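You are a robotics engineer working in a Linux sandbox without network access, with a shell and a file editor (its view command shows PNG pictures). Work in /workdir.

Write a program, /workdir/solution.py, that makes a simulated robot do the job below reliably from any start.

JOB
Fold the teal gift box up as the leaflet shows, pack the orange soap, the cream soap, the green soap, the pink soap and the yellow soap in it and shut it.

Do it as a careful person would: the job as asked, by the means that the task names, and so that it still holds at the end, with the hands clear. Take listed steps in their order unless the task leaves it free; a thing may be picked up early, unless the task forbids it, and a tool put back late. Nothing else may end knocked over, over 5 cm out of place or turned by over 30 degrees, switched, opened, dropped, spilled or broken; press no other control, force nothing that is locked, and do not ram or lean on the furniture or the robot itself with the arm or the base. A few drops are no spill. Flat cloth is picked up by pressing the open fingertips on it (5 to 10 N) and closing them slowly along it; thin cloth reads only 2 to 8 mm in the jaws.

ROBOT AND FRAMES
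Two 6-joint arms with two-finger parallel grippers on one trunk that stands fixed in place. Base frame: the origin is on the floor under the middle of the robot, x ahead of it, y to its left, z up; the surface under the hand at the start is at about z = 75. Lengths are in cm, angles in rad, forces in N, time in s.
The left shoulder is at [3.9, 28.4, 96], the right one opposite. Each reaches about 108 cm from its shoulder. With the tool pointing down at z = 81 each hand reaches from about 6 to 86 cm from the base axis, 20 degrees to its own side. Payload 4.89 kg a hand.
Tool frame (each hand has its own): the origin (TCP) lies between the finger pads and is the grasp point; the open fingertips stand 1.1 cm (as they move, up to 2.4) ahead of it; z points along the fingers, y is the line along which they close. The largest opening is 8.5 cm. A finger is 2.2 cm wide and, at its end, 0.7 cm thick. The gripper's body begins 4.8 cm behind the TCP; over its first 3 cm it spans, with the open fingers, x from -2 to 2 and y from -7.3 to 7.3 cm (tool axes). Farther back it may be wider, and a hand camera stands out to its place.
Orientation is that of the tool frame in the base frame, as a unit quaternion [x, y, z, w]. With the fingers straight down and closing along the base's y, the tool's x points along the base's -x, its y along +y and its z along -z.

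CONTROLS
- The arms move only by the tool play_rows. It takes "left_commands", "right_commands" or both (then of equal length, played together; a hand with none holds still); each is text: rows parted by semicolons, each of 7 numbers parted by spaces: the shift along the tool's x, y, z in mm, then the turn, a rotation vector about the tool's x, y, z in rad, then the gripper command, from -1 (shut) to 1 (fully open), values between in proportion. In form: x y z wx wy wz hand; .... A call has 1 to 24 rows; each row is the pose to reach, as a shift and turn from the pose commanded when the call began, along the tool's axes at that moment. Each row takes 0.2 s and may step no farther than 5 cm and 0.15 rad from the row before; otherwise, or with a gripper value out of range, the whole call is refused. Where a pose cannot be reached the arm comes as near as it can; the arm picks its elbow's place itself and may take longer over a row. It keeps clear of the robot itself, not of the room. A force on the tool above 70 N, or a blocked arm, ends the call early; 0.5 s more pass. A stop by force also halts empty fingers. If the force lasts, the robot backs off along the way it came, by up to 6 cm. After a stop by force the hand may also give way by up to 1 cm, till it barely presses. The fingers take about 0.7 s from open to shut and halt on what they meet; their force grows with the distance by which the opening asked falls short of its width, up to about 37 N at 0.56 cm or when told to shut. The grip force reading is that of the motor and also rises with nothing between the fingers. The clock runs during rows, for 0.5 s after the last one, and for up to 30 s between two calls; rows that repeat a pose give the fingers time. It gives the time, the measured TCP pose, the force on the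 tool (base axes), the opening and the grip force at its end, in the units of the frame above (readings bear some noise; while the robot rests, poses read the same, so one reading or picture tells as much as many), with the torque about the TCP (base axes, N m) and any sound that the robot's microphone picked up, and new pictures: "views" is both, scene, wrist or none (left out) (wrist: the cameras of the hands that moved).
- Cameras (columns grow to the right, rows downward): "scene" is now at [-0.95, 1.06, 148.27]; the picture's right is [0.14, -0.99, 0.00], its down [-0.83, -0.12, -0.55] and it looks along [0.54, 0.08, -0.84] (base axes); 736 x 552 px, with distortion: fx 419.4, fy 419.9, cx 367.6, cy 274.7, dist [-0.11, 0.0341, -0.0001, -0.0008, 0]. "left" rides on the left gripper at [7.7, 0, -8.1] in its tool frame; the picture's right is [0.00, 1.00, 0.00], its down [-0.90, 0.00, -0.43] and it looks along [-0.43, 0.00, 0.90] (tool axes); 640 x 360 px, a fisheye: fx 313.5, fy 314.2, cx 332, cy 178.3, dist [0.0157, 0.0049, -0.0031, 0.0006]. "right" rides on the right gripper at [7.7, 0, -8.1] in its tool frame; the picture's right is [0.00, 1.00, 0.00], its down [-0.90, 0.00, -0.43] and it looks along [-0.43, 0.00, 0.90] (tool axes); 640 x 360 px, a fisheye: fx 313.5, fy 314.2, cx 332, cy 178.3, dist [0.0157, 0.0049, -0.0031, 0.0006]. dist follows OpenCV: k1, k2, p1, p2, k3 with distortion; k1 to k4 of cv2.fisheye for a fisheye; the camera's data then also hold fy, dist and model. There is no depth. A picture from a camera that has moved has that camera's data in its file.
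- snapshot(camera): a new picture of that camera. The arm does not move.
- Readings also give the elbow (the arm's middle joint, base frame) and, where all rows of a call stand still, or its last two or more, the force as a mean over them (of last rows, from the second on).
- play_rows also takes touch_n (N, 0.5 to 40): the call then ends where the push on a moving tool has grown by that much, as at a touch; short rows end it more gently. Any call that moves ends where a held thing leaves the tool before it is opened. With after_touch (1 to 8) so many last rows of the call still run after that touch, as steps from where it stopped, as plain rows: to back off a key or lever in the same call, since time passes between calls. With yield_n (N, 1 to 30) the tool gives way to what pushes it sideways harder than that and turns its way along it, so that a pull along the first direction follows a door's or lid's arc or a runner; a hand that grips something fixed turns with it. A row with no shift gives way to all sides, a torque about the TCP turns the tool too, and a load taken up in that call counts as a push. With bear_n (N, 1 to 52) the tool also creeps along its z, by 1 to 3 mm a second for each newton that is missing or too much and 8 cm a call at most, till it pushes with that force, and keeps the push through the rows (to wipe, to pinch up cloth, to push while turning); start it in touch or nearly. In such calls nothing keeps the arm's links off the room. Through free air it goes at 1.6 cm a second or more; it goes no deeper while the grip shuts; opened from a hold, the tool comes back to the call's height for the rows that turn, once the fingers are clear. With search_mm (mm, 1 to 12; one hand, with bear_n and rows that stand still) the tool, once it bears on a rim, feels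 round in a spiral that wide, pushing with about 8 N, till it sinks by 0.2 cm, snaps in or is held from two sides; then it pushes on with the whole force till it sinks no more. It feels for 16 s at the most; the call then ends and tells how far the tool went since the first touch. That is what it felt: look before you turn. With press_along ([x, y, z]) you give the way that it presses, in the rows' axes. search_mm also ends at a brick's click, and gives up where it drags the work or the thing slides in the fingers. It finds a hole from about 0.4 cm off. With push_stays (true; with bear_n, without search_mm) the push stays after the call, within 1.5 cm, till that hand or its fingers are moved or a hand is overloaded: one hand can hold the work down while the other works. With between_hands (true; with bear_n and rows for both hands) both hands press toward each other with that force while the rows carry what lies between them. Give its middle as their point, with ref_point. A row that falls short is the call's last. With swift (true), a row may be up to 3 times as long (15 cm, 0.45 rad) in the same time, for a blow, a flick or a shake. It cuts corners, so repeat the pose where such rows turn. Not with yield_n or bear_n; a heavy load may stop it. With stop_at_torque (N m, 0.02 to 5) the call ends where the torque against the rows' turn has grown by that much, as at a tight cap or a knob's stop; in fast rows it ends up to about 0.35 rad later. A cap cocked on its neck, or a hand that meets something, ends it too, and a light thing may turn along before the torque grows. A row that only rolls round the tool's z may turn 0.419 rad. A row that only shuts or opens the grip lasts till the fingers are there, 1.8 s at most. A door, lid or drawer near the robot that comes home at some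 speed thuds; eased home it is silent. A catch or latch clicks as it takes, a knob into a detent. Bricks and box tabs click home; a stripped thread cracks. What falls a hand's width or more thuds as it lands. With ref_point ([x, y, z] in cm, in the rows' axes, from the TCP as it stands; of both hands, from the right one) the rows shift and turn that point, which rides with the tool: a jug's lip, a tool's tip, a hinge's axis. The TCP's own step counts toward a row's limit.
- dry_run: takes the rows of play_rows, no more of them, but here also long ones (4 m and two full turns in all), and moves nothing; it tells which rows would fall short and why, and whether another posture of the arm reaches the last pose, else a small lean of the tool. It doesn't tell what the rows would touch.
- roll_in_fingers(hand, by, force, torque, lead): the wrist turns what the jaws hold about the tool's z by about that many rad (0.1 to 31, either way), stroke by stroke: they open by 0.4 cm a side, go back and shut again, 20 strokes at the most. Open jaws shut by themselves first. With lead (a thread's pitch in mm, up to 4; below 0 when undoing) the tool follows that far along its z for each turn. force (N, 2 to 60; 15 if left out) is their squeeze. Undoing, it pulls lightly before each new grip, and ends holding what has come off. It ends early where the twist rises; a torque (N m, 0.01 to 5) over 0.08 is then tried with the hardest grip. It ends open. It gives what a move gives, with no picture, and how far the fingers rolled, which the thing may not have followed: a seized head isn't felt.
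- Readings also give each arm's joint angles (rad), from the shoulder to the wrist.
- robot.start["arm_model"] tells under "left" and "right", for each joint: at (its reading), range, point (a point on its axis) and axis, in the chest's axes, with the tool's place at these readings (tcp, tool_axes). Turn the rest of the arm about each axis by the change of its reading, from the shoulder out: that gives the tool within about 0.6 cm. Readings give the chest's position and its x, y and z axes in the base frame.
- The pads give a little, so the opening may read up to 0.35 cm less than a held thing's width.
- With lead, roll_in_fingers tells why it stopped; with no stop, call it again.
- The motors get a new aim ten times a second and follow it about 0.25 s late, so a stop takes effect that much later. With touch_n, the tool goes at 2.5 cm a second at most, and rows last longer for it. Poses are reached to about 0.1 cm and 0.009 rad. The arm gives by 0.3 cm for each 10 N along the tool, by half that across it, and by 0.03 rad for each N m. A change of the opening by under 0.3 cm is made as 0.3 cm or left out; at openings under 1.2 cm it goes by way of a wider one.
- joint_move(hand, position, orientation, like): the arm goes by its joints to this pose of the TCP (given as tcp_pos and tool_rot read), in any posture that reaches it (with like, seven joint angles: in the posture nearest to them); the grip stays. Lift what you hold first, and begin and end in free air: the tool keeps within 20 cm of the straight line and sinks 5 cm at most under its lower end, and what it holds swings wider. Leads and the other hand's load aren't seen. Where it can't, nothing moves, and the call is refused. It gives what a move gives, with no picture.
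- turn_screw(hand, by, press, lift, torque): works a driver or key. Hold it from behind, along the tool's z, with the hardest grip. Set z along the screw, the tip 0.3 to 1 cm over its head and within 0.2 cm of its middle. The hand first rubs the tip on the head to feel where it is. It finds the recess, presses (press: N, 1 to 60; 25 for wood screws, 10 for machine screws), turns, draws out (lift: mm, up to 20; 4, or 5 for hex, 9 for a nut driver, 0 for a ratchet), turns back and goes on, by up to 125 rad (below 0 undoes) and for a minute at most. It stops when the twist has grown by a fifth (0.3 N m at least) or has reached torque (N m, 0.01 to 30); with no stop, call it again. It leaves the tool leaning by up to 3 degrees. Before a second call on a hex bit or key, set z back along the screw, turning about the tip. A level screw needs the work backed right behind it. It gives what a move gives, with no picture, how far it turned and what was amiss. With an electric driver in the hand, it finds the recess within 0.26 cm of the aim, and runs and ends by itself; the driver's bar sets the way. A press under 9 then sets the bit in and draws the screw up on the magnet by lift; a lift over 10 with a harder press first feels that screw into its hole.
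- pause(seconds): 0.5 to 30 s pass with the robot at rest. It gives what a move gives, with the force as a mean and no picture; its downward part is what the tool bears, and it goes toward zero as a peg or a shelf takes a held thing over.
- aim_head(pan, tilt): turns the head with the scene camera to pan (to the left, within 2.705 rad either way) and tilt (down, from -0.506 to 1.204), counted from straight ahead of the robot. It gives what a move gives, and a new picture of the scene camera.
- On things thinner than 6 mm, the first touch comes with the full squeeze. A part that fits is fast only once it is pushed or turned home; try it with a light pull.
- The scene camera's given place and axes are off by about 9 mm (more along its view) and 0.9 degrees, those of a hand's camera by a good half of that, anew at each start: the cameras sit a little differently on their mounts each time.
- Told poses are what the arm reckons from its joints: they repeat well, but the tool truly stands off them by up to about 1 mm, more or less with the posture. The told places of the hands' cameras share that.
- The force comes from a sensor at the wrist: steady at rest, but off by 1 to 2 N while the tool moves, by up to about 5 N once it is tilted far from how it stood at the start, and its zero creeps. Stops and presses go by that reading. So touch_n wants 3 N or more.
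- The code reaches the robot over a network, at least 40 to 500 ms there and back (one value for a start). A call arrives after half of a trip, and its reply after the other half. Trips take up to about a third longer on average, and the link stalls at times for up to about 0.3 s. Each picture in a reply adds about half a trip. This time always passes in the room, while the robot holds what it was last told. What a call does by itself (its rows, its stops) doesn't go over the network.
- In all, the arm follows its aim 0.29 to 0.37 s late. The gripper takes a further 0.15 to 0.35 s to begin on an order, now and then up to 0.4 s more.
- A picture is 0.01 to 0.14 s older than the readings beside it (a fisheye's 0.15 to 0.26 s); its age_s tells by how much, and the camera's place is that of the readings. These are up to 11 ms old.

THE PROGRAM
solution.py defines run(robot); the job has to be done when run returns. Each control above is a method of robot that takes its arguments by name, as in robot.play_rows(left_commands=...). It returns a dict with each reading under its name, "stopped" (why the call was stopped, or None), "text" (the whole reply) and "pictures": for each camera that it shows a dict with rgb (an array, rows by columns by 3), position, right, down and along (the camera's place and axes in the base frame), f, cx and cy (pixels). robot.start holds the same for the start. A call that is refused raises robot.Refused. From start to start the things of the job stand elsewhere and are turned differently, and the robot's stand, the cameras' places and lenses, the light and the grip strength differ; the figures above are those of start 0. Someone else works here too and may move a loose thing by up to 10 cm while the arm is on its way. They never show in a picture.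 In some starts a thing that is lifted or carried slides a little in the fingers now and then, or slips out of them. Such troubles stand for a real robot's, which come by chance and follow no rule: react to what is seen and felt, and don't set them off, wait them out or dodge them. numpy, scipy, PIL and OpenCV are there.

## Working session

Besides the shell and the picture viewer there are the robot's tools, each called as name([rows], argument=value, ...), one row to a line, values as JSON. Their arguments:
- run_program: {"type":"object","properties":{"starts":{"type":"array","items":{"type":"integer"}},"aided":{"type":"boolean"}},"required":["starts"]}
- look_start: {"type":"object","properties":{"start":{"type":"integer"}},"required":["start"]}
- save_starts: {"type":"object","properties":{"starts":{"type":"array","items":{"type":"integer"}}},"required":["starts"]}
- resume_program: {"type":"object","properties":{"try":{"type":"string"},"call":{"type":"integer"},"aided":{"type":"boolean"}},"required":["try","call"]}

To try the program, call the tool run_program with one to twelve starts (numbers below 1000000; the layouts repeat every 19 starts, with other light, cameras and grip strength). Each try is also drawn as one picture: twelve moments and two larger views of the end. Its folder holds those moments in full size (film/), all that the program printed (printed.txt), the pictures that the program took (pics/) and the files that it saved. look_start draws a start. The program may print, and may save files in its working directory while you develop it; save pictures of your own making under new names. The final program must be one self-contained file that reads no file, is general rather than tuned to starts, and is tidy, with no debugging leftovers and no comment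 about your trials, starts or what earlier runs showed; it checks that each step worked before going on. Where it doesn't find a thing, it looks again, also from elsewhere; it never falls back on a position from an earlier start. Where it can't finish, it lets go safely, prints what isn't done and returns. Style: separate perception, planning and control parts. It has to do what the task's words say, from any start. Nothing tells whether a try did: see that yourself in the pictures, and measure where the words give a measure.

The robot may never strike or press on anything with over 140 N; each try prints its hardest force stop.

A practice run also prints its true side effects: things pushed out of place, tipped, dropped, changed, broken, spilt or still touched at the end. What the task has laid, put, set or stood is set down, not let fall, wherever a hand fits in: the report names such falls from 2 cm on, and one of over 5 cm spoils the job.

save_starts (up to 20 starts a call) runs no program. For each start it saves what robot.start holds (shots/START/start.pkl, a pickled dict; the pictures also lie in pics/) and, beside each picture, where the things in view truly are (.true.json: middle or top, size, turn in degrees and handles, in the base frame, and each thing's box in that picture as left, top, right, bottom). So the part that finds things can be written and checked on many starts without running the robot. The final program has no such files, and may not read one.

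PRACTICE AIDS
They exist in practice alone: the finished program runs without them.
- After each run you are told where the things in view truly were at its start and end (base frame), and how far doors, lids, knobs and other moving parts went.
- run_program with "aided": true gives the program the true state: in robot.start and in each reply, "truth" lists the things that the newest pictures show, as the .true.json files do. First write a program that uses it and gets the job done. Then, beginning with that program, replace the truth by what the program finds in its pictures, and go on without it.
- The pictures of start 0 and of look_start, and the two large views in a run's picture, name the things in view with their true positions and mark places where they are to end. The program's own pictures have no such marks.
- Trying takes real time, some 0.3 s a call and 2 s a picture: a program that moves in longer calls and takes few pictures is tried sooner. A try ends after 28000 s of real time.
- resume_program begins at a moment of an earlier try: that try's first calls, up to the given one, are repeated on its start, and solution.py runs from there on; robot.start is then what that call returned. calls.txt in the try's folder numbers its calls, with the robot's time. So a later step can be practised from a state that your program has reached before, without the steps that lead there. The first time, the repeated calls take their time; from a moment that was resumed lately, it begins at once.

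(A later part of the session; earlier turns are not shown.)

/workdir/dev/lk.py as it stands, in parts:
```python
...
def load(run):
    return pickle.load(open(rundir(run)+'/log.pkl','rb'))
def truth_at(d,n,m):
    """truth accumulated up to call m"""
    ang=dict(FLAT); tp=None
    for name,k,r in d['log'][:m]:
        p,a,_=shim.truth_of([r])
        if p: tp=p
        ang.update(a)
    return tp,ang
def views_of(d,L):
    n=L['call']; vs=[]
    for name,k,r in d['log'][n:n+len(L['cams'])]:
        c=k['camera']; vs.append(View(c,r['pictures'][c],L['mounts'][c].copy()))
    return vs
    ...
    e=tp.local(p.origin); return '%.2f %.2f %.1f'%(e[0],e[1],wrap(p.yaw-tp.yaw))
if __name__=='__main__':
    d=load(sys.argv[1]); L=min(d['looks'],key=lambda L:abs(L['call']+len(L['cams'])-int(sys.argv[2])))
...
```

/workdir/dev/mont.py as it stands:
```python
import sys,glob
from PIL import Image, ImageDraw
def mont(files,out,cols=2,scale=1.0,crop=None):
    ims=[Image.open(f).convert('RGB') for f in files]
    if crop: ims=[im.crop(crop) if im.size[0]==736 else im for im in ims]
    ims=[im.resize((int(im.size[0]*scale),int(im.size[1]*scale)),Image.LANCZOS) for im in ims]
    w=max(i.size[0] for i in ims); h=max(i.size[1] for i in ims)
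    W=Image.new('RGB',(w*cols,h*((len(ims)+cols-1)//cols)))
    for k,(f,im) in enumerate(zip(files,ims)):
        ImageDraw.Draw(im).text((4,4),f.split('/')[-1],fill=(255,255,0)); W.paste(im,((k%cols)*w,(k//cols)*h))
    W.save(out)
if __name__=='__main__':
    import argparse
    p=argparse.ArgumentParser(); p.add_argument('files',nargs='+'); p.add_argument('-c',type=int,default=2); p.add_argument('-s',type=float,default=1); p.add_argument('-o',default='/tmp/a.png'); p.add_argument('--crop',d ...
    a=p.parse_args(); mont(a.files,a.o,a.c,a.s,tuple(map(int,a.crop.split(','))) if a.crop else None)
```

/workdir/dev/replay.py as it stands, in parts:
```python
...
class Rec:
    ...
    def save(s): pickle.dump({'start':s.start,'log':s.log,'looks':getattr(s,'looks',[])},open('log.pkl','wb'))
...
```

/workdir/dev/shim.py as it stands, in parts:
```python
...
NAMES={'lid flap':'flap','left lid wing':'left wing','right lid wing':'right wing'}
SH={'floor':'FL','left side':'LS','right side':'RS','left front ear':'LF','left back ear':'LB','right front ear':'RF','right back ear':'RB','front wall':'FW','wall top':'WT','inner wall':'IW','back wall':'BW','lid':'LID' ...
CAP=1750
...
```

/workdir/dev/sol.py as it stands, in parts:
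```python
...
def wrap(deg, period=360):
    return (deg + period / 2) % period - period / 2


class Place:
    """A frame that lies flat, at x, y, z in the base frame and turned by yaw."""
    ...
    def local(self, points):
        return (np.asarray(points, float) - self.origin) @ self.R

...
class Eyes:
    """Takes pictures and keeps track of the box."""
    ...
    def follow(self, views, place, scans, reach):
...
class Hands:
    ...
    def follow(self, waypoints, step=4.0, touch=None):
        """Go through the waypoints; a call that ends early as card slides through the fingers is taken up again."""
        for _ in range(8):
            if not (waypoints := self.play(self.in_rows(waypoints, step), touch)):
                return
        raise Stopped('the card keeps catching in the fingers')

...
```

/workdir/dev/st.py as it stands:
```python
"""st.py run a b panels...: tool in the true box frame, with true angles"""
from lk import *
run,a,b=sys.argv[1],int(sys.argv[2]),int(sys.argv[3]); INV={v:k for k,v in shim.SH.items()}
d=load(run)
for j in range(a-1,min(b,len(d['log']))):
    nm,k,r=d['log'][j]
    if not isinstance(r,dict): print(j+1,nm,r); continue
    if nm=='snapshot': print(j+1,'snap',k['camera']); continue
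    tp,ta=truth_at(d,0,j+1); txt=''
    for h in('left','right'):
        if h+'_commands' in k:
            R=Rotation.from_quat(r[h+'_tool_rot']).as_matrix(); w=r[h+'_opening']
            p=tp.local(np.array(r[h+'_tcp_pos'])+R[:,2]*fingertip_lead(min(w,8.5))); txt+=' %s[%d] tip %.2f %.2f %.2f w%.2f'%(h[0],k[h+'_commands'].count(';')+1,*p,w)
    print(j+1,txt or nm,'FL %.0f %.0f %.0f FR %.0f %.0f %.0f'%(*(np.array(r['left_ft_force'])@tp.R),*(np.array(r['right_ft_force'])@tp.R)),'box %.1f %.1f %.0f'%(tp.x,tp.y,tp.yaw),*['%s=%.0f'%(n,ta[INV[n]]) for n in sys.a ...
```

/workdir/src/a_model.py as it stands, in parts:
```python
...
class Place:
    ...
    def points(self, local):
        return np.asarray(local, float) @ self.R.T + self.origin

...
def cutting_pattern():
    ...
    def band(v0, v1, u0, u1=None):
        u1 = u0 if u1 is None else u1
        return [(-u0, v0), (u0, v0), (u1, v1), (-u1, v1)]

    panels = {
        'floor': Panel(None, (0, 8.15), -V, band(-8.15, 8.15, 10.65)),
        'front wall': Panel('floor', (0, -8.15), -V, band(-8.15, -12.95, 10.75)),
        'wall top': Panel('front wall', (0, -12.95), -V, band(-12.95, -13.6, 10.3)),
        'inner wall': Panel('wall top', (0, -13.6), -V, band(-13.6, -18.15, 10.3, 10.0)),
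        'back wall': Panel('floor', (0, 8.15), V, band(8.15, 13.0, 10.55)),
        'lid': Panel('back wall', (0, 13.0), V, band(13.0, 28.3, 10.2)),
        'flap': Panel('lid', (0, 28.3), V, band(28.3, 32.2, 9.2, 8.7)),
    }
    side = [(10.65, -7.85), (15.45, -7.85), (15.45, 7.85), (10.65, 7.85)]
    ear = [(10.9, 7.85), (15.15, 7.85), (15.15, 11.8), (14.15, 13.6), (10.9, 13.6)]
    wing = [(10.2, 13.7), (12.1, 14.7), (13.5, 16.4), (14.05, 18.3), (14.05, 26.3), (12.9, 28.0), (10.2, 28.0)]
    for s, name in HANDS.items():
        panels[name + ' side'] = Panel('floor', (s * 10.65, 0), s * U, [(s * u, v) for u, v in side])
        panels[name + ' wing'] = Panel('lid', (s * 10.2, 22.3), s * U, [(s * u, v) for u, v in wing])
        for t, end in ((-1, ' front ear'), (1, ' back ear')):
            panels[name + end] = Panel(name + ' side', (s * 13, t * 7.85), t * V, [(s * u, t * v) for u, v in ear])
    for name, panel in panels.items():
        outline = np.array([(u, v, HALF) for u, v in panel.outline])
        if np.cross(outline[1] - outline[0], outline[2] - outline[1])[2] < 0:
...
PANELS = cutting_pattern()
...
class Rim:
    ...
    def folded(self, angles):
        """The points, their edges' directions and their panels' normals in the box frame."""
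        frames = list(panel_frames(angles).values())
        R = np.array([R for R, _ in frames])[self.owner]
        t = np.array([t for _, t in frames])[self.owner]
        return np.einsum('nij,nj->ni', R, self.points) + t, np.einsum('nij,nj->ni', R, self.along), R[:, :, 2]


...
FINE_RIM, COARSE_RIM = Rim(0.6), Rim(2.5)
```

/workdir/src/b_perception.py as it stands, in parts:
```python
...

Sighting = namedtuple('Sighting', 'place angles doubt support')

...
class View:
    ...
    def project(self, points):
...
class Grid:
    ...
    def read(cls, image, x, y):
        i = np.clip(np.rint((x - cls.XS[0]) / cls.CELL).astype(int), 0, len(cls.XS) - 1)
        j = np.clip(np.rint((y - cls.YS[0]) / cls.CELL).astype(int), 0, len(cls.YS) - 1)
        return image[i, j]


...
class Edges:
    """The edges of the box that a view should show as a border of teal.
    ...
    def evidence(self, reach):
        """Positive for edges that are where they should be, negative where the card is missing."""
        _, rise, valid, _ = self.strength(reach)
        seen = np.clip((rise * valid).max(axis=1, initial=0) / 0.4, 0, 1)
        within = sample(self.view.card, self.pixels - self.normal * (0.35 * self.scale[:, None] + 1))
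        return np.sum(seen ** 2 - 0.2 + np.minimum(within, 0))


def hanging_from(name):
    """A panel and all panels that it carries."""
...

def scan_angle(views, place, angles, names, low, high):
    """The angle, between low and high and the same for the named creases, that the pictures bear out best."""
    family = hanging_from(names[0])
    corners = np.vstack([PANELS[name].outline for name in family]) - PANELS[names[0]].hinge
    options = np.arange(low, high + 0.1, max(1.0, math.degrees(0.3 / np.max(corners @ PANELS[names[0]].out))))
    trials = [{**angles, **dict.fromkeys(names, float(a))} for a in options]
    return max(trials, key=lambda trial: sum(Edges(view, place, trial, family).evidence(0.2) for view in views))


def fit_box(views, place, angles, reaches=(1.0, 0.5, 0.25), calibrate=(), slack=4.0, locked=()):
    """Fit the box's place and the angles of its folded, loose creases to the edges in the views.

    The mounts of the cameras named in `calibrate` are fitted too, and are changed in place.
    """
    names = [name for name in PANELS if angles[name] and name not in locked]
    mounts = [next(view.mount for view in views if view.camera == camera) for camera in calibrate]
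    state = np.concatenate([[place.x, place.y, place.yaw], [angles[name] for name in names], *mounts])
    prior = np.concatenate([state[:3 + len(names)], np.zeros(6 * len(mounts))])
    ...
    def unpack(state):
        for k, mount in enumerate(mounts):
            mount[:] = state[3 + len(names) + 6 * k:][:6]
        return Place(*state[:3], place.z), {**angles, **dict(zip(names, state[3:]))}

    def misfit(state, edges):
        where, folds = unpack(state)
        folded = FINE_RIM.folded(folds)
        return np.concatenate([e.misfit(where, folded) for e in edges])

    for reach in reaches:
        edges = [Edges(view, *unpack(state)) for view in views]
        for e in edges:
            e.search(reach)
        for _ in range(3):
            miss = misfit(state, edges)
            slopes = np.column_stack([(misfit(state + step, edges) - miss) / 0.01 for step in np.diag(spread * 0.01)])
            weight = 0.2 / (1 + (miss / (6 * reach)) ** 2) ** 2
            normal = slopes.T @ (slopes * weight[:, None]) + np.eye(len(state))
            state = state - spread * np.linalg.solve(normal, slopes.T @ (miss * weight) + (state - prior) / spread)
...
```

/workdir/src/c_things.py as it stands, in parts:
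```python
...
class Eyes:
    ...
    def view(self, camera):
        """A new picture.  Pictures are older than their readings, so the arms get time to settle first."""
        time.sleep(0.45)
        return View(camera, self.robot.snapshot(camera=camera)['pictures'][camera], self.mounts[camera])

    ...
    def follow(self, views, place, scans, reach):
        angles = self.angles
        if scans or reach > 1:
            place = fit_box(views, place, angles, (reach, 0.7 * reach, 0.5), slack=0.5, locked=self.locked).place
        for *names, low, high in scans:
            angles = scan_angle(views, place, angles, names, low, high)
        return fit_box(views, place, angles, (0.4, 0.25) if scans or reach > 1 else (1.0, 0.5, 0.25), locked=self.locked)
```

View /tmp/a.png

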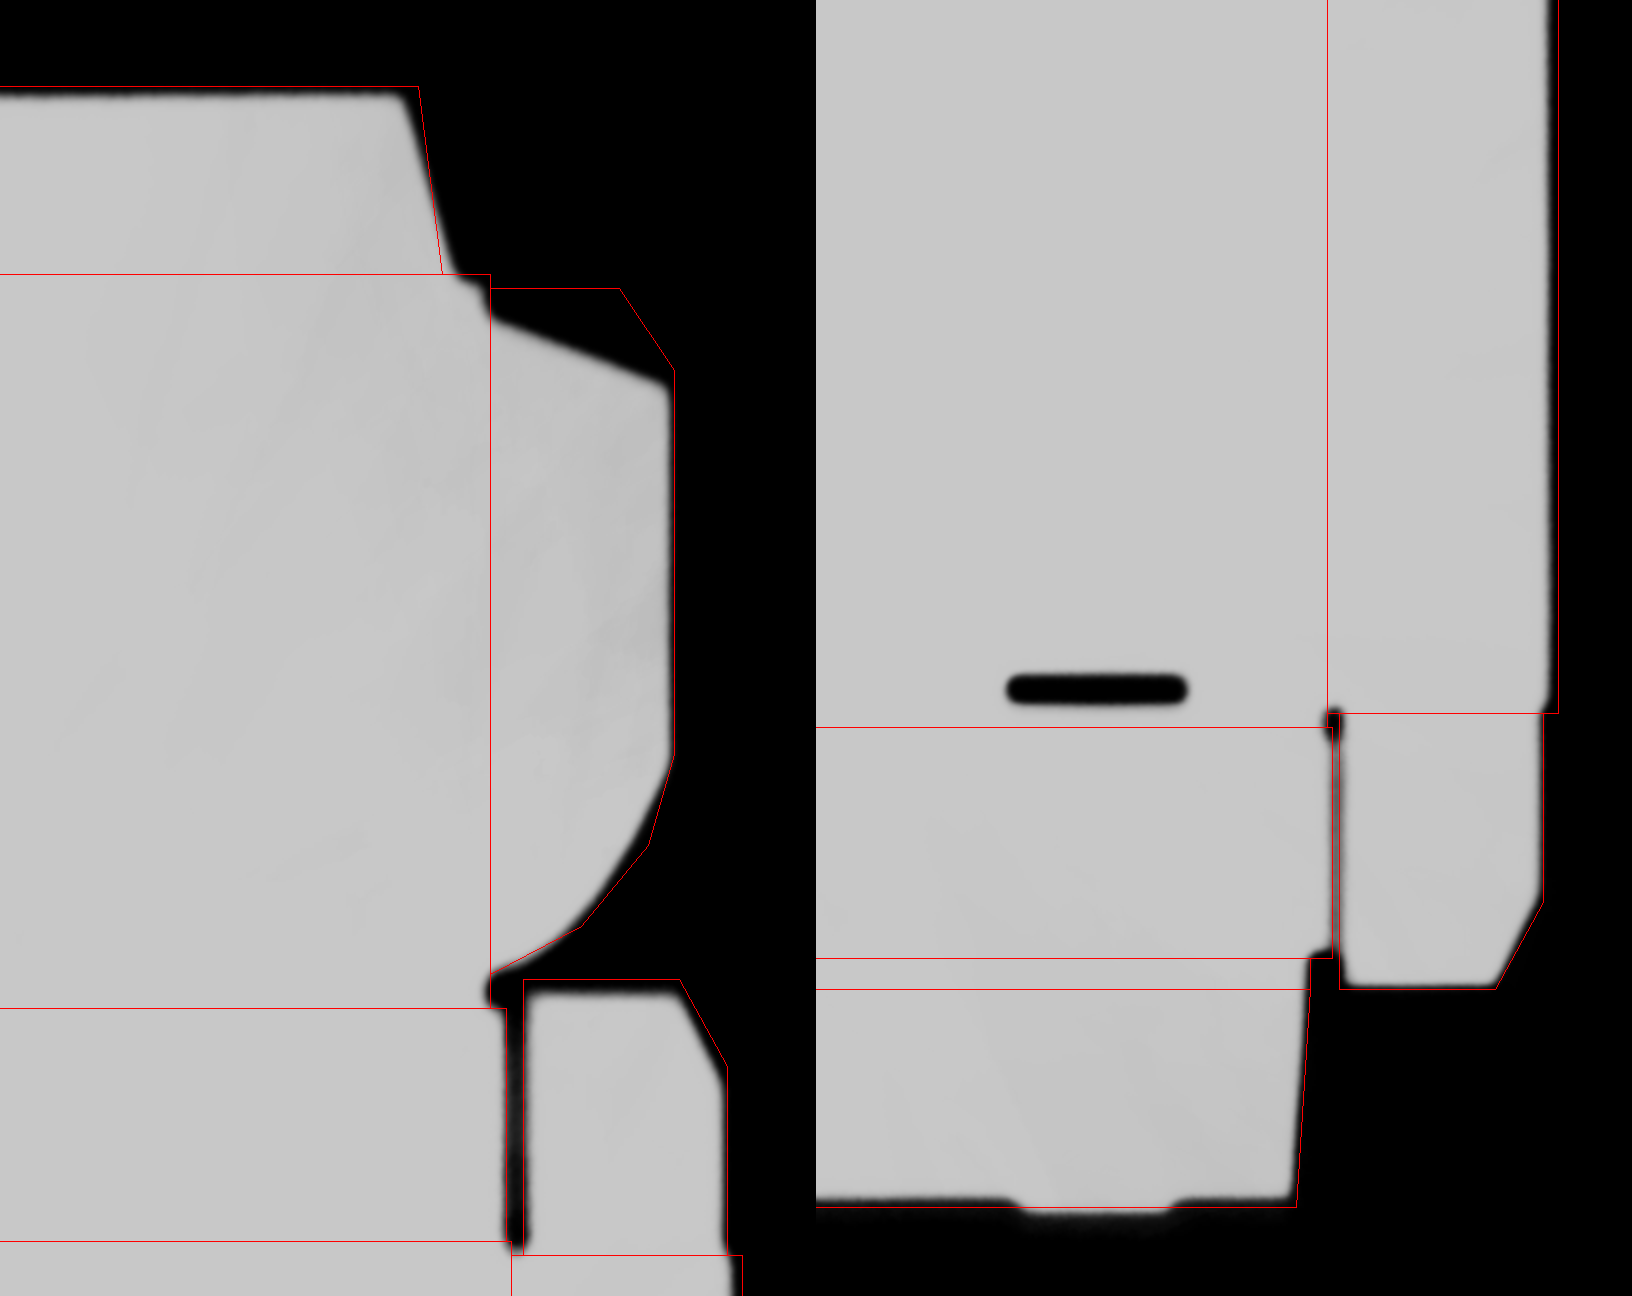

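```bash
cd /workdir/dev; cat > reg.py <<'E'
"""reg.py tag runs: replays all logged looks with the present code"""
from lk import *
from multiprocessing import Pool
import time
FIX={('flap',0,60):('flap',0,40),('flap',0,115):('flap',0,100)}
def one(run):
    d=load(run); out=[]
    for L in d['looks']:
        if not L['scans'] or not any(k in s[0] for s in L['scans'] for k in KEYS): continue
        try: vs=views_of(d,L)
        except Exception: continue
        tp,ta=truth_at(d,L['call'],L['call']+len(vs))
        E=Eyes(None); E.place=Place(*L['place']); E.angles=dict(L['angles'])
        scans=[FIX.get(s,s) if FIXED else s for s in L['scans']]
        names=[n for s in scans for n in s[:-2]]
        if E.angles['front wall']==90 and E.angles['wall top']==83 and 'front wall' not in names: E.locked=LOCKED_FRONT
        if 'flap' not in names and abs(E.angles['flap']-ta['flap'])>10: E.angles['flap']=ta['flap']
        s=E.follow(vs,E.place,scans,L['kw'].get('reach',1.0)); e=tp.local(s.place.origin)
        out.append((run,L['call']+len(vs),str(L['scans'][0]),e[0],e[1],wrap(s.place.yaw-tp.yaw),s.support,{n:(round(s.angles[n]),round(ta[n])) for n in names}))
    return out
KEYS=('back wall','lid','flap','wing','floor') if 'all' not in sys.argv[1] else ('',)
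FIXED='base' not in sys.argv[1]
if __name__=='__main__':
    runs=[r.split('/')[-1] for p in sys.argv[2:] for r in sorted(glob.glob(f'/workdir/runs/{p}*'))]; t=time.time()
    R=[x for o in Pool(2).map(one,runs,1) for x in o]; pickle.dump(R,open(f'/tmp/reg_{sys.argv[1]}.pkl','wb'))
    G={}
    for r in R: G.setdefault(r[2].replace('left ','').replace('right ',''),[]).append(r)
    for k,g in G.items():
        print(k,len(g),'sup %.2f min %.2f'%(np.mean([r[6] for r in g]),min(r[6] for r in g)),'rms %.2f %.2f %.2f'%tuple(np.sqrt(np.mean(np.array([r[3:6] for r in g])**2,0))))
        for r in g:
            if max(abs(r[3]),abs(r[4]))>.4 or abs(r[5])>1.6 or r[6]<.33 or any(abs(a-b)>10 for a,b in r[7].values()): print('    ',r[0][-11:],r[1],'%.2f %.2f %.1f sup %.2f'%r[3:7],r[7])
    print('time',time.time()-t)
E
OMP_NUM_THREADS=1 python3 reg.py base 058
```

```text
('back wall', 0, 70) 13 sup 0.48 min 0.15 rms 0.11 0.32 0.63
     058_start19 180 0.07 -0.03 -0.1 sup 0.60 {'back wall': (32, 31), 'lid': (0, 12), 'flap': (16, 20)}
     058_start20 168 0.10 0.12 1.2 sup 0.36 {'back wall': (36, 31), 'lid': (1, 12), 'flap': (0, 21)}
     058_start22 181 0.23 0.63 -0.3 sup 0.15 {'back wall': (66, 30), 'lid': (6, 0), 'flap': (0, 20)}
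     058_start22 190 -0.07 -0.06 0.6 sup 0.63 {'back wall': (27, 29), 'lid': (0, 0), 'flap': (0, 20)}
     058_start23 236 -0.01 0.87 -0.2 sup 0.31 {'back wall': (33, 30), 'lid': (10, 12), 'flap': (0, 19)}
     058_start24 177 0.17 -0.16 0.8 sup 0.44 {'back wall': (32, 30), 'lid': (0, 0), 'flap': (0, 20)}
     058_start25 172 0.02 -0.10 0.6 sup 0.51 {'back wall': (29, 30), 'lid': (3, 12), 'flap': (5, 20)}
     058_start30 170 0.11 -0.11 0.5 sup 0.48 {'back wall': (32, 30), 'lid': (0, 12), 'flap': (12, 21)}
     058_start31 247 0.03 0.07 1.0 sup 0.50 {'back wall': (35, 30), 'lid': (0, 12), 'flap': (0, 20)}
     058_start33 172 -0.02 -0.24 -0.2 sup 0.63 {'back wall': (31, 30), 'lid': (0, 12), 'flap': (13, 21)}
     058_start36 181 -0.09 -0.08 0.3 sup 0.55 {'back wall': (31, 30), 'lid': (3, 0), 'flap': (0, 19)}
     058_start37 193 -0.20 -0.09 -0.9 sup 0.62 {'back wall': (32, 31), 'lid': (3, 12), 'flap': (6, 20)}
('back wall', 0, 50) 12 sup 0.64 min 0.55 rms 0.15 0.09 0.52
     058_start19 190 0.11 -0.17 0.3 sup 0.62 {'back wall': (0, 2), 'lid': (0, -1), 'flap': (36, 20)}
     058_start20 178 0.14 0.11 0.5 sup 0.55 {'back wall': (2, 2), 'lid': (-4, 0), 'flap': (56, 21)}
     058_start22 214 0.03 0.06 0.4 sup 0.59 {'back wall': (3, 2), 'lid': (-4, 0), 'flap': (39, 20)}
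     058_start23 245 0.25 -0.04 0.8 sup 0.56 {'back wall': (38, 2), 'lid': (10, 0), 'flap': (0, 19)}
     058_start33 181 0.06 -0.03 0.0 sup 0.67 {'back wall': (3, 2), 'lid': (-5, 0), 'flap': (57, 21)}
     058_start36 191 -0.28 -0.01 -0.3 sup 0.62 {'back wall': (0, 2), 'lid': (1, -1), 'flap': (35, 19)}
('floor', 'back wall', 0.1, 30) 36 sup 0.66 min 0.45 rms 0.17 0.09 0.52
('wing', 0, 100) 24 sup 0.75 min 0.67 rms 0.19 0.10 0.59
     058_start24 204 0.35 -0.01 1.6 sup 0.73 {'left wing': (47, 48)}
('back wall', 0.1, 45) 36 sup 0.69 min 0.56 rms 0.13 0.15 0.49
('flap', 0, 115) 12 sup 0.52 min 0.42 rms 0.18 0.13 0.46
     058_start26 265 0.26 0.18 0.2 sup 0.42 {'flap': (115, 84)}
('back wall', 10, 75) 25 sup 0.62 min 0.37 rms 0.06 0.15 0.53
     058_start23 332 0.05 0.01 0.4 sup 0.63 {'back wall': (42, 4), 'lid': (5, 6)}
     058_start25 392 0.06 0.06 0.3 sup 0.37 {'back wall': (60, 91), 'lid': (4, 62)}
     058_start26 429 0.05 -0.13 0.7 sup 0.51 {'back wall': (63, 91), 'lid': (3, 63)}
     058_start26 455 0.09 -0.07 0.7 sup 0.50 {'back wall': (63, 90), 'lid': (1, 76)}
('lid', 55, 72) 10 sup 0.52 min 0.38 rms 0.07 0.11 0.50
     058_start26 439 -0.02 0.09 -0.1 sup 0.52 {'lid': (56, 76)}
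     058_start26 465 -0.04 0.12 0.7 sup 0.51 {'lid': (56, 76)}
('lid', 20, 96) 9 sup 0.58 min 0.20 rms 0.33 0.68 0.59
     058_start25 415 -0.95 -1.22 -0.3 sup 0.20 {'lid': (48, 86)}
     058_start26 477 -0.02 -1.64 0.7 sup 0.43 {'lid': (89, 90)}
('back wall', 10, 92) 3 sup 0.37 min 0.30 rms 0.08 0.07 0.52
     058_start25 388 0.09 0.06 0.3 sup 0.30 {'back wall': (54, 91), 'lid': (74, 62)}
     058_start26 425 0.07 -0.11 0.7 sup 0.45 {'back wall': (53, 91), 'lid': (7, 63)}
     058_start26 451 0.07 0.02 0.5 sup 0.34 {'back wall': (68, 90), 'lid': (0, 76)}
time 115.73612999916077
```

```bash
cd /workdir; cp -r src /tmp/src_058; python3 - <<'E'
import re
p='/workdir/src/a_model.py'; s=open(p).read()
s=s.replace("band(28.3, 32.2, 9.2, 8.7)","band(28.3, 32.2, 9.6, 8.55)")
s=s.replace("wing = [(10.2, 13.7), (12.1, 14.7), (13.5, 16.4), (14.05, 18.3), (14.05, 26.3), (12.9, 28.0), (10.2, 28.0)]",
"wing = [(10.2, 13.7), (11.4, 14.15), (12.5, 15.2), (13.35, 16.5), (14.05, 18.2), (14.05, 26.05), (10.2, 27.5)]")
open(p,'w').write(s)
p='/workdir/src/b_perception.py'; s=open(p).read()
s=s.replace('''def scan_angle(views, place, angles, names, low, high):''','''def coverage(view, place, angles):
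    """The teal, less the table's wood, that the box covers in the view, in cm² at the box's distance."""
    pixels = view.project(place.points(FINE_RIM.folded(angles)[0]))
    mask = np.zeros(view.card.shape, np.uint8)
    for index in range(len(PANELS)):
        cv2.fillPoly(mask, [np.rint(pixels[FINE_RIM.owner == index]).astype(np.int32)], 1)
    return np.vdot(mask, view.card) * (np.linalg.norm(view.origin - place.origin) / view.data['f']) ** 2


def scan_angle(views, place, angles, names, low, high):''')
s=s.replace('''    return max(trials, key=lambda trial: sum(Edges(view, place, trial, family).evidence(0.2) for view in views))''',
'''    return max(trials, key=lambda trial: sum(
        Edges(view, place, trial, family).evidence(0.2) + COVER * coverage(view, place, trial) for view in views))''')
s=s.replace("Sighting = namedtuple","COVER = 0.5\nSighting = namedtuple")
s=s.replace("calibrate=(), slack=4.0, locked=()):","calibrate=(), slack=4.0, locked=(), panels=None):")
s=s.replace("edges = [Edges(view, *unpack(state)) for view in views]","edges = [Edges(view, *unpack(state), panels) for view in views]")
open(p,'w').write(s)
p='/workdir/src/c_things.py'; s=open(p).read()
s=s.replace('''            place = fit_box(views, place, angles, (reach, 0.7 * reach, 0.5), slack=0.5, locked=self.locked).place
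''','''            settled = PANELS.keys() - {panel for scan in scans for panel in hanging_from(scan[0])} or PANELS
            place = fit_box(views, place, angles, (reach, 0.7 * reach, 0.5), (), 0.5, self.locked, settled).place
''')
open(p,'w').write(s)
E
cd dev; python3 build.py; OMP_NUM_THREADS=1 python3 reg.py v1 058
```

```text
('back wall', 0, 70) 13 sup 0.57 min 0.39 rms 0.10 0.12 0.69
     058_start19 180 0.08 0.01 -0.0 sup 0.70 {'back wall': (32, 31), 'lid': (0, 12), 'flap': (18, 20)}
     058_start20 168 0.12 -0.09 1.1 sup 0.39 {'back wall': (34, 31), 'lid': (0, 12), 'flap': (5, 21)}
     058_start23 236 0.06 0.13 0.1 sup 0.66 {'back wall': (31, 30), 'lid': (0, 12), 'flap': (18, 19)}
     058_start25 172 0.04 -0.04 0.8 sup 0.51 {'back wall': (32, 30), 'lid': (0, 12), 'flap': (8, 20)}
     058_start26 200 0.11 -0.19 -0.3 sup 0.51 {'back wall': (29, 31), 'lid': (4, 0), 'flap': (0, 20)}
     058_start30 170 0.11 -0.10 0.6 sup 0.49 {'back wall': (32, 30), 'lid': (0, 12), 'flap': (12, 21)}
     058_start31 247 0.05 -0.14 0.9 sup 0.52 {'back wall': (33, 30), 'lid': (0, 12), 'flap': (5, 20)}
     058_start33 172 -0.03 -0.18 -0.1 sup 0.64 {'back wall': (31, 30), 'lid': (0, 12), 'flap': (14, 21)}
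('back wall', 0, 50) 12 sup 0.86 min 0.73 rms 0.15 0.11 0.47
('floor', 'back wall', 0.1, 30) 36 sup 0.78 min 0.54 rms 0.18 0.10 0.48
('wing', 0, 100) 24 sup 0.85 min 0.73 rms 0.20 0.09 0.56
('back wall', 0.1, 45) 36 sup 0.81 min 0.64 rms 0.13 0.14 0.47
('flap', 0, 115) 12 sup 0.58 min 0.42 rms 0.18 0.14 0.43
('back wall', 10, 75) 25 sup 0.65 min 0.37 rms 0.06 0.15 0.52
     058_start23 332 0.05 0.01 0.4 sup 0.68 {'back wall': (42, 4), 'lid': (5, 6)}
     058_start25 392 0.06 0.06 0.3 sup 0.37 {'back wall': (60, 91), 'lid': (1, 62)}
     058_start26 429 0.05 -0.13 0.7 sup 0.50 {'back wall': (35, 91), 'lid': (5, 63)}
     058_start26 455 0.09 -0.07 0.7 sup 0.50 {'back wall': (34, 90), 'lid': (1, 76)}
('lid', 55, 72) 10 sup 0.56 min 0.47 rms 0.07 0.11 0.49
     058_start26 439 -0.02 0.09 -0.1 sup 0.47 {'lid': (62, 76)}
     058_start26 465 -0.03 0.11 0.8 sup 0.47 {'lid': (62, 76)}
('lid', 20, 96) 9 sup 0.59 min 0.19 rms 0.33 0.69 0.57
     058_start25 415 -0.96 -1.20 -0.2 sup 0.19 {'lid': (48, 86)}
     058_start26 477 -0.02 -1.67 0.7 sup 0.41 {'lid': (88, 90)}
('back wall', 10, 92) 3 sup 0.36 min 0.26 rms 0.07 0.07 0.51
     058_start25 388 0.07 0.06 0.3 sup 0.26 {'back wall': (10, 91), 'lid': (0, 62)}
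     058_start26 425 0.07 -0.11 0.7 sup 0.50 {'back wall': (52, 91), 'lid': (78, 63)}
     058_start26 451 0.07 0.02 0.5 sup 0.33 {'back wall': (40, 90), 'lid': (89, 76)}
time 129.39315176010132
```

```bash
cd /workdir/dev; for r in 26 19 24 33 37 22; do n=$(grep -m1 'stand_lid' ../runs/058_start$r/trace.txt | sed 's/\[\([0-9]*\)\].*/\1/'); echo "== $r $n $(grep calib ../runs/058_start$r/trace.txt)"; python3 st.py 058_start$r $((n+1)) $((n+11)) BW LID FLAP | cut -c1-190; done
```

```text
== 26 268 [29] calib True z 75.00 at 48.7 6.0 -81.0 err -0.07 -0.10 0.04
269  l[7] tip -2.87 -7.71 10.07 w5.04 FL 0 -1 -1 FR 0 -0 0 box 29.9 4.6 -80 BW=4 LID=-0 FLAP=84  
270 snap left
271  l[4] tip -2.92 -7.81 5.88 w5.04 FL 0 -0 -0 FR -0 0 0 box 29.9 4.6 -80 BW=4 LID=-0 FLAP=84  
272  l[4] tip -2.88 -7.81 5.12 w5.04 FL -1 -0 5 FR 0 -0 0 box 29.9 4.6 -80 BW=4 LID=-0 FLAP=84  
273  r[17] tip 2.80 31.82 0.44 w0.04 FL -0 -0 1 FR 1 0 3 box 30.0 4.6 -80 BW=4 LID=-0 FLAP=84 stopped in row 17 (right hand): the forc 
274  l[7] tip -2.92 -8.48 9.12 w5.04 FL 1 0 -1 FR 1 0 2 box 30.0 4.6 -80 BW=4 LID=-0 FLAP=84  
275  l[7] tip -2.90 -8.44 25.97 w5.04 FL 0 0 -1 FR 1 0 2 box 30.0 4.6 -80 BW=4 LID=-0 FLAP=84  
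276  r[8] tip 2.78 33.12 4.15 w2.02 FL -0 0 -1 FR 1 0 0 box 30.0 4.6 -80 BW=4 LID=-0 FLAP=84  
277  r[8] tip 2.72 33.06 25.77 w2.02 FL 0 -0 -0 FR 0 -1 0 box 30.0 4.6 -80 BW=4 LID=-0 FLAP=84  
278  l[6] tip -14.12 -2.05 23.97 w4.54 FL 1 0 -0 FR 1 -1 1 box 30.0 4.6 -80 BW=4 LID=-0 FLAP=84  
279  r[24] tip 13.40 -0.59 25.65 w4.46 FL 0 0 -1 FR 0 0 1 box 30.0 4.6 -80 BW=4 LID=-0 FLAP=84  
== 19 262 [28] calib True z 74.99 at 44.2 20.6 11.6 err -0.02 -0.05 0.64
263  l[7] tip -2.93 -7.75 10.04 w5.04 FL -0 1 1 FR -0 0 -1 box 34.6 13.4 -95 BW=4 LID=-0 FLAP=84  
264 snap left
265  l[4] tip -3.09 -7.80 5.83 w5.04 FL -0 1 0 FR -0 0 -0 box 34.6 13.4 -95 BW=4 LID=-0 FLAP=84  
266  l[4] tip -3.06 -7.78 5.12 w5.04 FL -1 -0 7 FR 0 1 -1 box 34.6 13.4 -95 BW=4 LID=-0 FLAP=84  
267  r[17] tip 2.27 31.90 0.41 w0.00 FL -1 0 7 FR 0 -2 7 box 34.6 13.4 -95 BW=4 LID=-0 FLAP=84  
268  r[24] tip 2.71 16.43 16.10 w0.00 FL -1 -1 10 FR 0 2 -1 box 34.0 13.5 -95 BW=4 LID=7 FLAP=84  
269  r[19] tip 2.91 6.32 14.02 w0.00 FL -1 -1 10 FR 0 2 1 box 34.0 13.5 -95 BW=4 LID=17 FLAP=84  
270  r[21] tip 2.48 25.86 8.62 w0.00 FL -1 -1 9 FR 0 1 0 box 34.0 13.5 -95 BW=4 LID=4 FLAP=84  
271  r[3] tip 2.50 27.88 18.60 w0.00 FL -1 -0 9 FR 0 1 -0 box 34.0 13.5 -95 BW=4 LID=4 FLAP=84  
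272  r[24] tip 13.32 7.84 23.98 w4.55 FL -1 -0 9 FR -0 0 -1 box 34.0 13.5 -95 BW=40 LID=4 FLAP=84  
273  r[2] tip 13.86 6.95 23.95 w4.55 FL -1 -0 9 FR -1 1 -0 box 34.0 13.5 -95 BW=40 LID=4 FLAP=84  
== 24 265 [30] calib True z 75.01 at 51.7 30.5 -7.3 err -0.00 0.00 0.68
266  r[7] tip 2.89 -8.12 10.10 w4.99 FL -0 0 1 FR -1 1 0 box 39.1 13.4 -105 BW=4 LID=-0 FLAP=83  
267 snap right
268  r[4] tip 2.92 -7.88 5.92 w4.99 FL -0 0 0 FR -1 1 1 box 39.1 13.4 -105 BW=4 LID=-0 FLAP=83  
269  r[4] tip 2.77 -7.91 5.17 w5.04 FL -0 0 0 FR 2 1 9 box 39.1 13.4 -105 BW=4 LID=-0 FLAP=83  
270  l[14] tip -3.38 31.91 5.02 w0.00 FL -1 1 0 FR 2 1 9 box 39.1 13.4 -105 BW=4 LID=-0 FLAP=83  
271  l[7] tip -3.34 31.79 4.40 w0.00 FL -1 1 1 FR 1 1 8 box 39.1 13.4 -105 BW=4 LID=-0 FLAP=83  
272  l[24] tip -3.32 18.25 15.31 w0.00 FL -1 2 1 FR 1 -0 11 box 38.3 13.6 -105 BW=4 LID=7 FLAP=83  
273  l[21] tip -3.29 6.51 13.94 w0.00 FL -2 2 2 FR 1 -0 11 box 38.3 13.6 -105 BW=4 LID=16 FLAP=83  
274  l[21] tip -3.34 26.01 8.62 w0.00 FL -1 1 1 FR 0 -1 12 box 38.3 13.6 -105 BW=4 LID=3 FLAP=83  
275  l[3] tip -3.34 28.01 18.51 w0.00 FL -1 1 1 FR 1 -1 11 box 38.3 13.6 -105 BW=4 LID=3 FLAP=83  
276  l[23] tip -14.33 6.63 23.86 w4.49 FL -0 0 0 FR 0 -1 11 box 38.3 13.6 -105 BW=39 LID=3 FLAP=83  
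== 33 239 [28] calib True z 75.03 at 38.0 12.2 -79.6 err -0.04 -0.11 -0.63
240  l[7] tip -3.12 -7.88 9.98 w4.95 FL -0 0 1 FR -0 0 -1 box 34.4 3.0 -81 BW=4 LID=-0 FLAP=84  
241 snap left
242  l[4] tip -2.99 -7.85 5.75 w4.95 FL 1 0 0 FR -1 0 -1 box 34.4 3.0 -81 BW=4 LID=-0 FLAP=84  
243  l[4] tip -2.96 -7.85 5.18 w5.04 FL -1 -1 10 FR -1 0 -0 box 34.4 3.0 -81 BW=4 LID=-0 FLAP=84  
244  r[17] tip 2.90 31.83 0.39 w0.00 FL -1 -0 10 FR 2 -3 8 box 34.4 3.0 -81 BW=4 LID=-0 FLAP=84  
245  r[24] tip 2.95 16.68 16.01 w0.00 FL -0 -1 11 FR 0 1 -1 box 33.7 2.9 -81 BW=4 LID=7 FLAP=84  
246  r[19] tip 3.00 6.50 13.96 w0.00 FL -0 -1 12 FR -0 2 0 box 33.7 2.9 -81 BW=4 LID=16 FLAP=84  
247  r[21] tip 2.86 26.01 8.51 w0.00 FL -0 -1 11 FR 0 -1 -0 box 33.7 2.9 -81 BW=4 LID=3 FLAP=84  
248  r[3] tip 2.90 28.01 18.55 w0.00 FL -0 -1 12 FR 0 -0 -1 box 33.7 2.9 -81 BW=4 LID=3 FLAP=84  
249  r[24] tip 12.98 8.64 23.89 w4.53 FL -0 -1 11 FR -0 0 0 box 33.7 2.9 -81 BW=4 LID=3 FLAP=84  
250  r[3] tip 13.98 6.98 23.90 w4.53 FL 0 -1 12 FR -0 1 0 box 33.7 2.9 -81 BW=39 LID=3 FLAP=84  
== 37 276 [28] calib True z 75.05 at 38.5 21.9 -92.2 err -0.23 0.07 -0.23
277  l[7] tip -3.19 -8.00 10.01 w5.05 FL 1 -1 1 FR -0 -0 0 box 31.7 15.0 -90 BW=4 LID=-0 FLAP=86  
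278 snap left
279  l[4] tip -3.10 -7.77 5.81 w5.05 FL 1 -1 1 FR -0 -0 1 box 31.7 15.0 -90 BW=4 LID=-0 FLAP=86  
280  l[4] tip -3.03 -7.72 5.15 w5.08 FL 0 -2 10 FR 0 -0 1 box 31.7 15.0 -90 BW=4 LID=-0 FLAP=86  
281  r[17] tip 3.29 31.72 0.39 w0.00 FL 0 -1 9 FR 2 -3 12 box 31.7 15.0 -90 BW=4 LID=-0 FLAP=86  
282  r[24] tip 3.11 16.00 15.96 w0.00 FL 0 -3 11 FR 0 1 1 box 31.5 15.0 -90 BW=4 LID=8 FLAP=86  
283  r[19] tip 3.01 5.95 13.96 w0.00 FL 0 -3 11 FR -1 2 2 box 31.5 15.0 -90 BW=4 LID=19 FLAP=86  
284  r[21] tip 3.20 25.43 8.49 w0.00 FL 0 -3 11 FR -0 -0 2 box 31.5 15.0 -90 BW=4 LID=6 FLAP=86  
285  r[3] tip 3.22 27.43 18.56 w0.00 FL 0 -3 10 FR -0 0 1 box 31.5 15.0 -90 BW=4 LID=6 FLAP=86  
286  r[24] tip 13.47 7.10 23.98 w4.53 FL 0 -3 11 FR 1 0 2 box 31.5 15.0 -90 BW=4 LID=6 FLAP=86  
287  r[2] tip 13.98 6.18 24.02 w4.53 FL 0 -3 11 FR 0 0 1 box 31.5 15.0 -90 BW=40 LID=6 FLAP=86  
== 22 290 [28] calib True z 75.00 at 36.8 13.6 -82.2 err -0.08 0.04 -0.18
291  r[7] tip 2.97 -8.05 10.01 w5.04 FL 1 0 -0 FR 0 -1 0 box 30.1 13.5 -95 BW=4 LID=-0 FLAP=78  
292 snap right
293  r[4] tip 2.89 -7.81 5.80 w5.04 FL 1 -0 0 FR 1 0 1 box 30.1 13.5 -95 BW=4 LID=-0 FLAP=78  
294  r[4] tip 2.87 -7.79 5.13 w5.08 FL 1 0 -0 FR 2 -1 8 box 30.1 13.5 -95 BW=4 LID=-0 FLAP=78  
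295  l[14] tip -3.13 31.99 0.41 w0.00 FL -1 -3 12 FR 2 -0 7 box 30.1 13.5 -95 BW=4 LID=-0 FLAP=78  
296  l[24] tip -3.15 16.60 15.98 w0.00 FL -0 1 1 FR 0 -2 9 box 29.5 13.5 -95 BW=4 LID=7 FLAP=78  
297  l[19] tip -3.21 6.44 14.01 w0.00 FL -1 2 1 FR 1 -3 9 box 29.5 13.5 -95 BW=90 LID=16 FLAP=78  
298  l[21] tip -3.21 25.96 8.52 w0.00 FL 0 1 1 FR 0 -2 9 box 29.5 13.5 -95 BW=90 LID=3 FLAP=78  
299  l[3] tip -3.14 27.98 18.55 w0.00 FL 0 0 0 FR 1 -2 9 box 29.5 13.5 -95 BW=90 LID=3 FLAP=78  
300  l[24] tip -14.20 6.74 24.02 w4.44 FL 0 -0 0 FR 0 -2 9 box 29.5 13.5 -95 BW=39 LID=3 FLAP=78  
301  r[7] tip 13.79 -1.36 17.98 w4.52 FL 1 0 -0 FR 0 -1 0 box 29.5 13.5 -95 BW=39 LID=3 FLAP=78  
```

```bash
cd /workdir/dev; python3 mont.py ../runs/058_start20/pics/{295,301,303,305}_right.png ../runs/058_start23/pics/{391,393,395,397}_right.png ../runs/058_start36/pics/{382,384,386,388}_right.png -c 4 -s 0.75; ls ../runs/058_start20/pics | grep -c png
```

```text
79Traceback (most recent call last):
  File "/workdir/dev/mont.py", line 15, in <module>
    a=p.parse_args(); mont(a.files,a.o,a.c,a.s,tuple(map(int,a.crop.split(','))) if a.crop else None)
                      ~~~~^^^^^^^^^^^^^^^^^^^^^^^^^^^^^^^^^^^^^^^^^^^^^^^^^^^^^^^^^^^^^^^^^^^^^^^^^^^
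  File "/workdir/dev/mont.py", line 4, in mont
    ims=[Image.open(f).convert('RGB') for f in files]
         ~~~~~~~~~~^^^
    fp = builtins.open(filename, "rb")
FileNotFoundError: [Errno 2] No such file or directory: '../runs/058_start20/pics/295_right.png'
```

View /tmp/a.png

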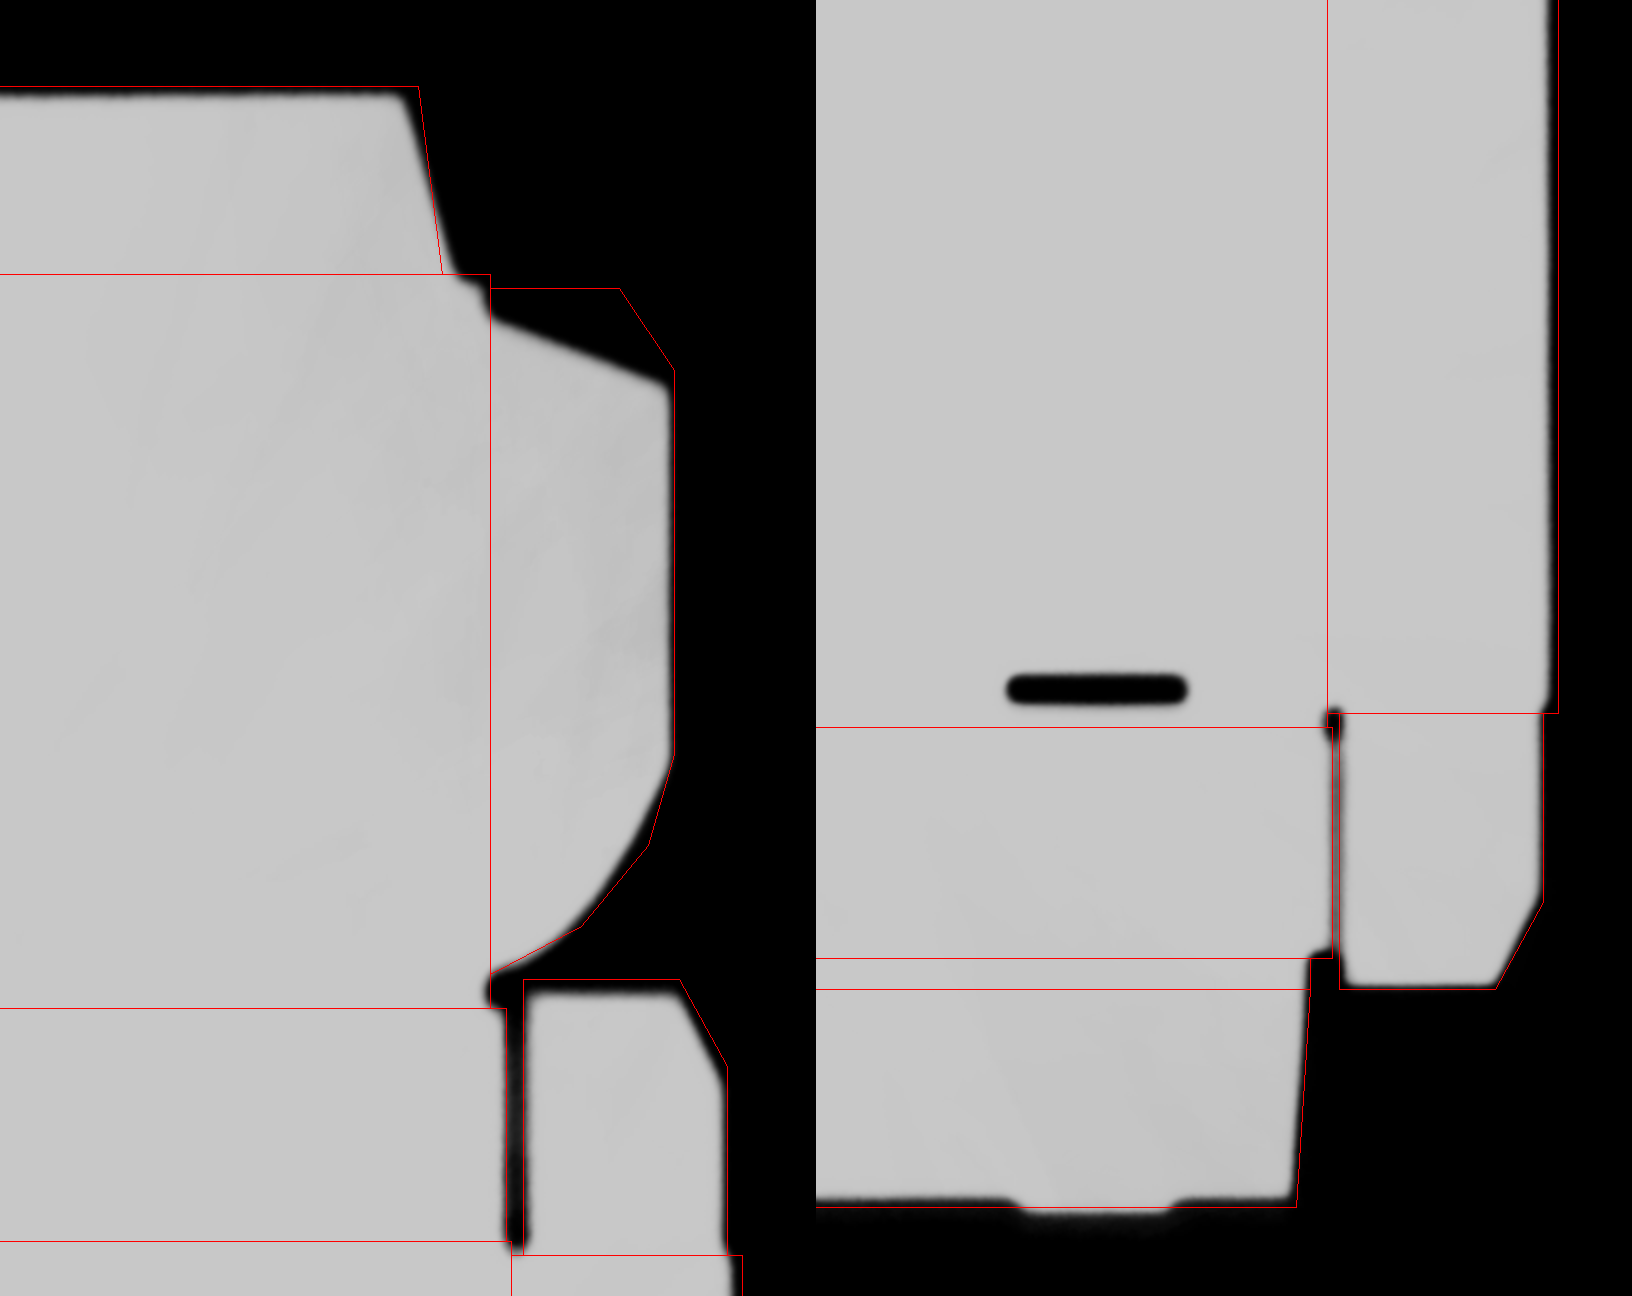

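```bash
cd /workdir/dev; cat > pv.py <<'E'
"""pv.py run:call,call ... : logged pictures in a sheet"""
from lk import *
from PIL import Image
ims=[]
for a in sys.argv[1:]:
    run,calls=a.split(':'); d=load(run)
    for c in map(int,calls.split(',')):
        n,k,r=d['log'][c-1]; im=cv2.resize(np.asarray(r['pictures'][k['camera']]['rgb']),(480,270),interpolation=cv2.INTER_AREA)
        ims.append(cv2.putText(im,'%s %d'%(run[-2:],c),(4,14),0,.5,(255,255,255)))
ims+=[ims[0]*0]*(-len(ims)%4)
Image.fromarray(np.vstack([np.hstack(ims[i:i+4]) for i in range(0,len(ims),4)])).save('/tmp/a.png')
E
python3 pv.py 058_start20:295,301,303,305 058_start23:391,393,395,397 058_start36:382,384,386,388
```

```text
(no output)
```

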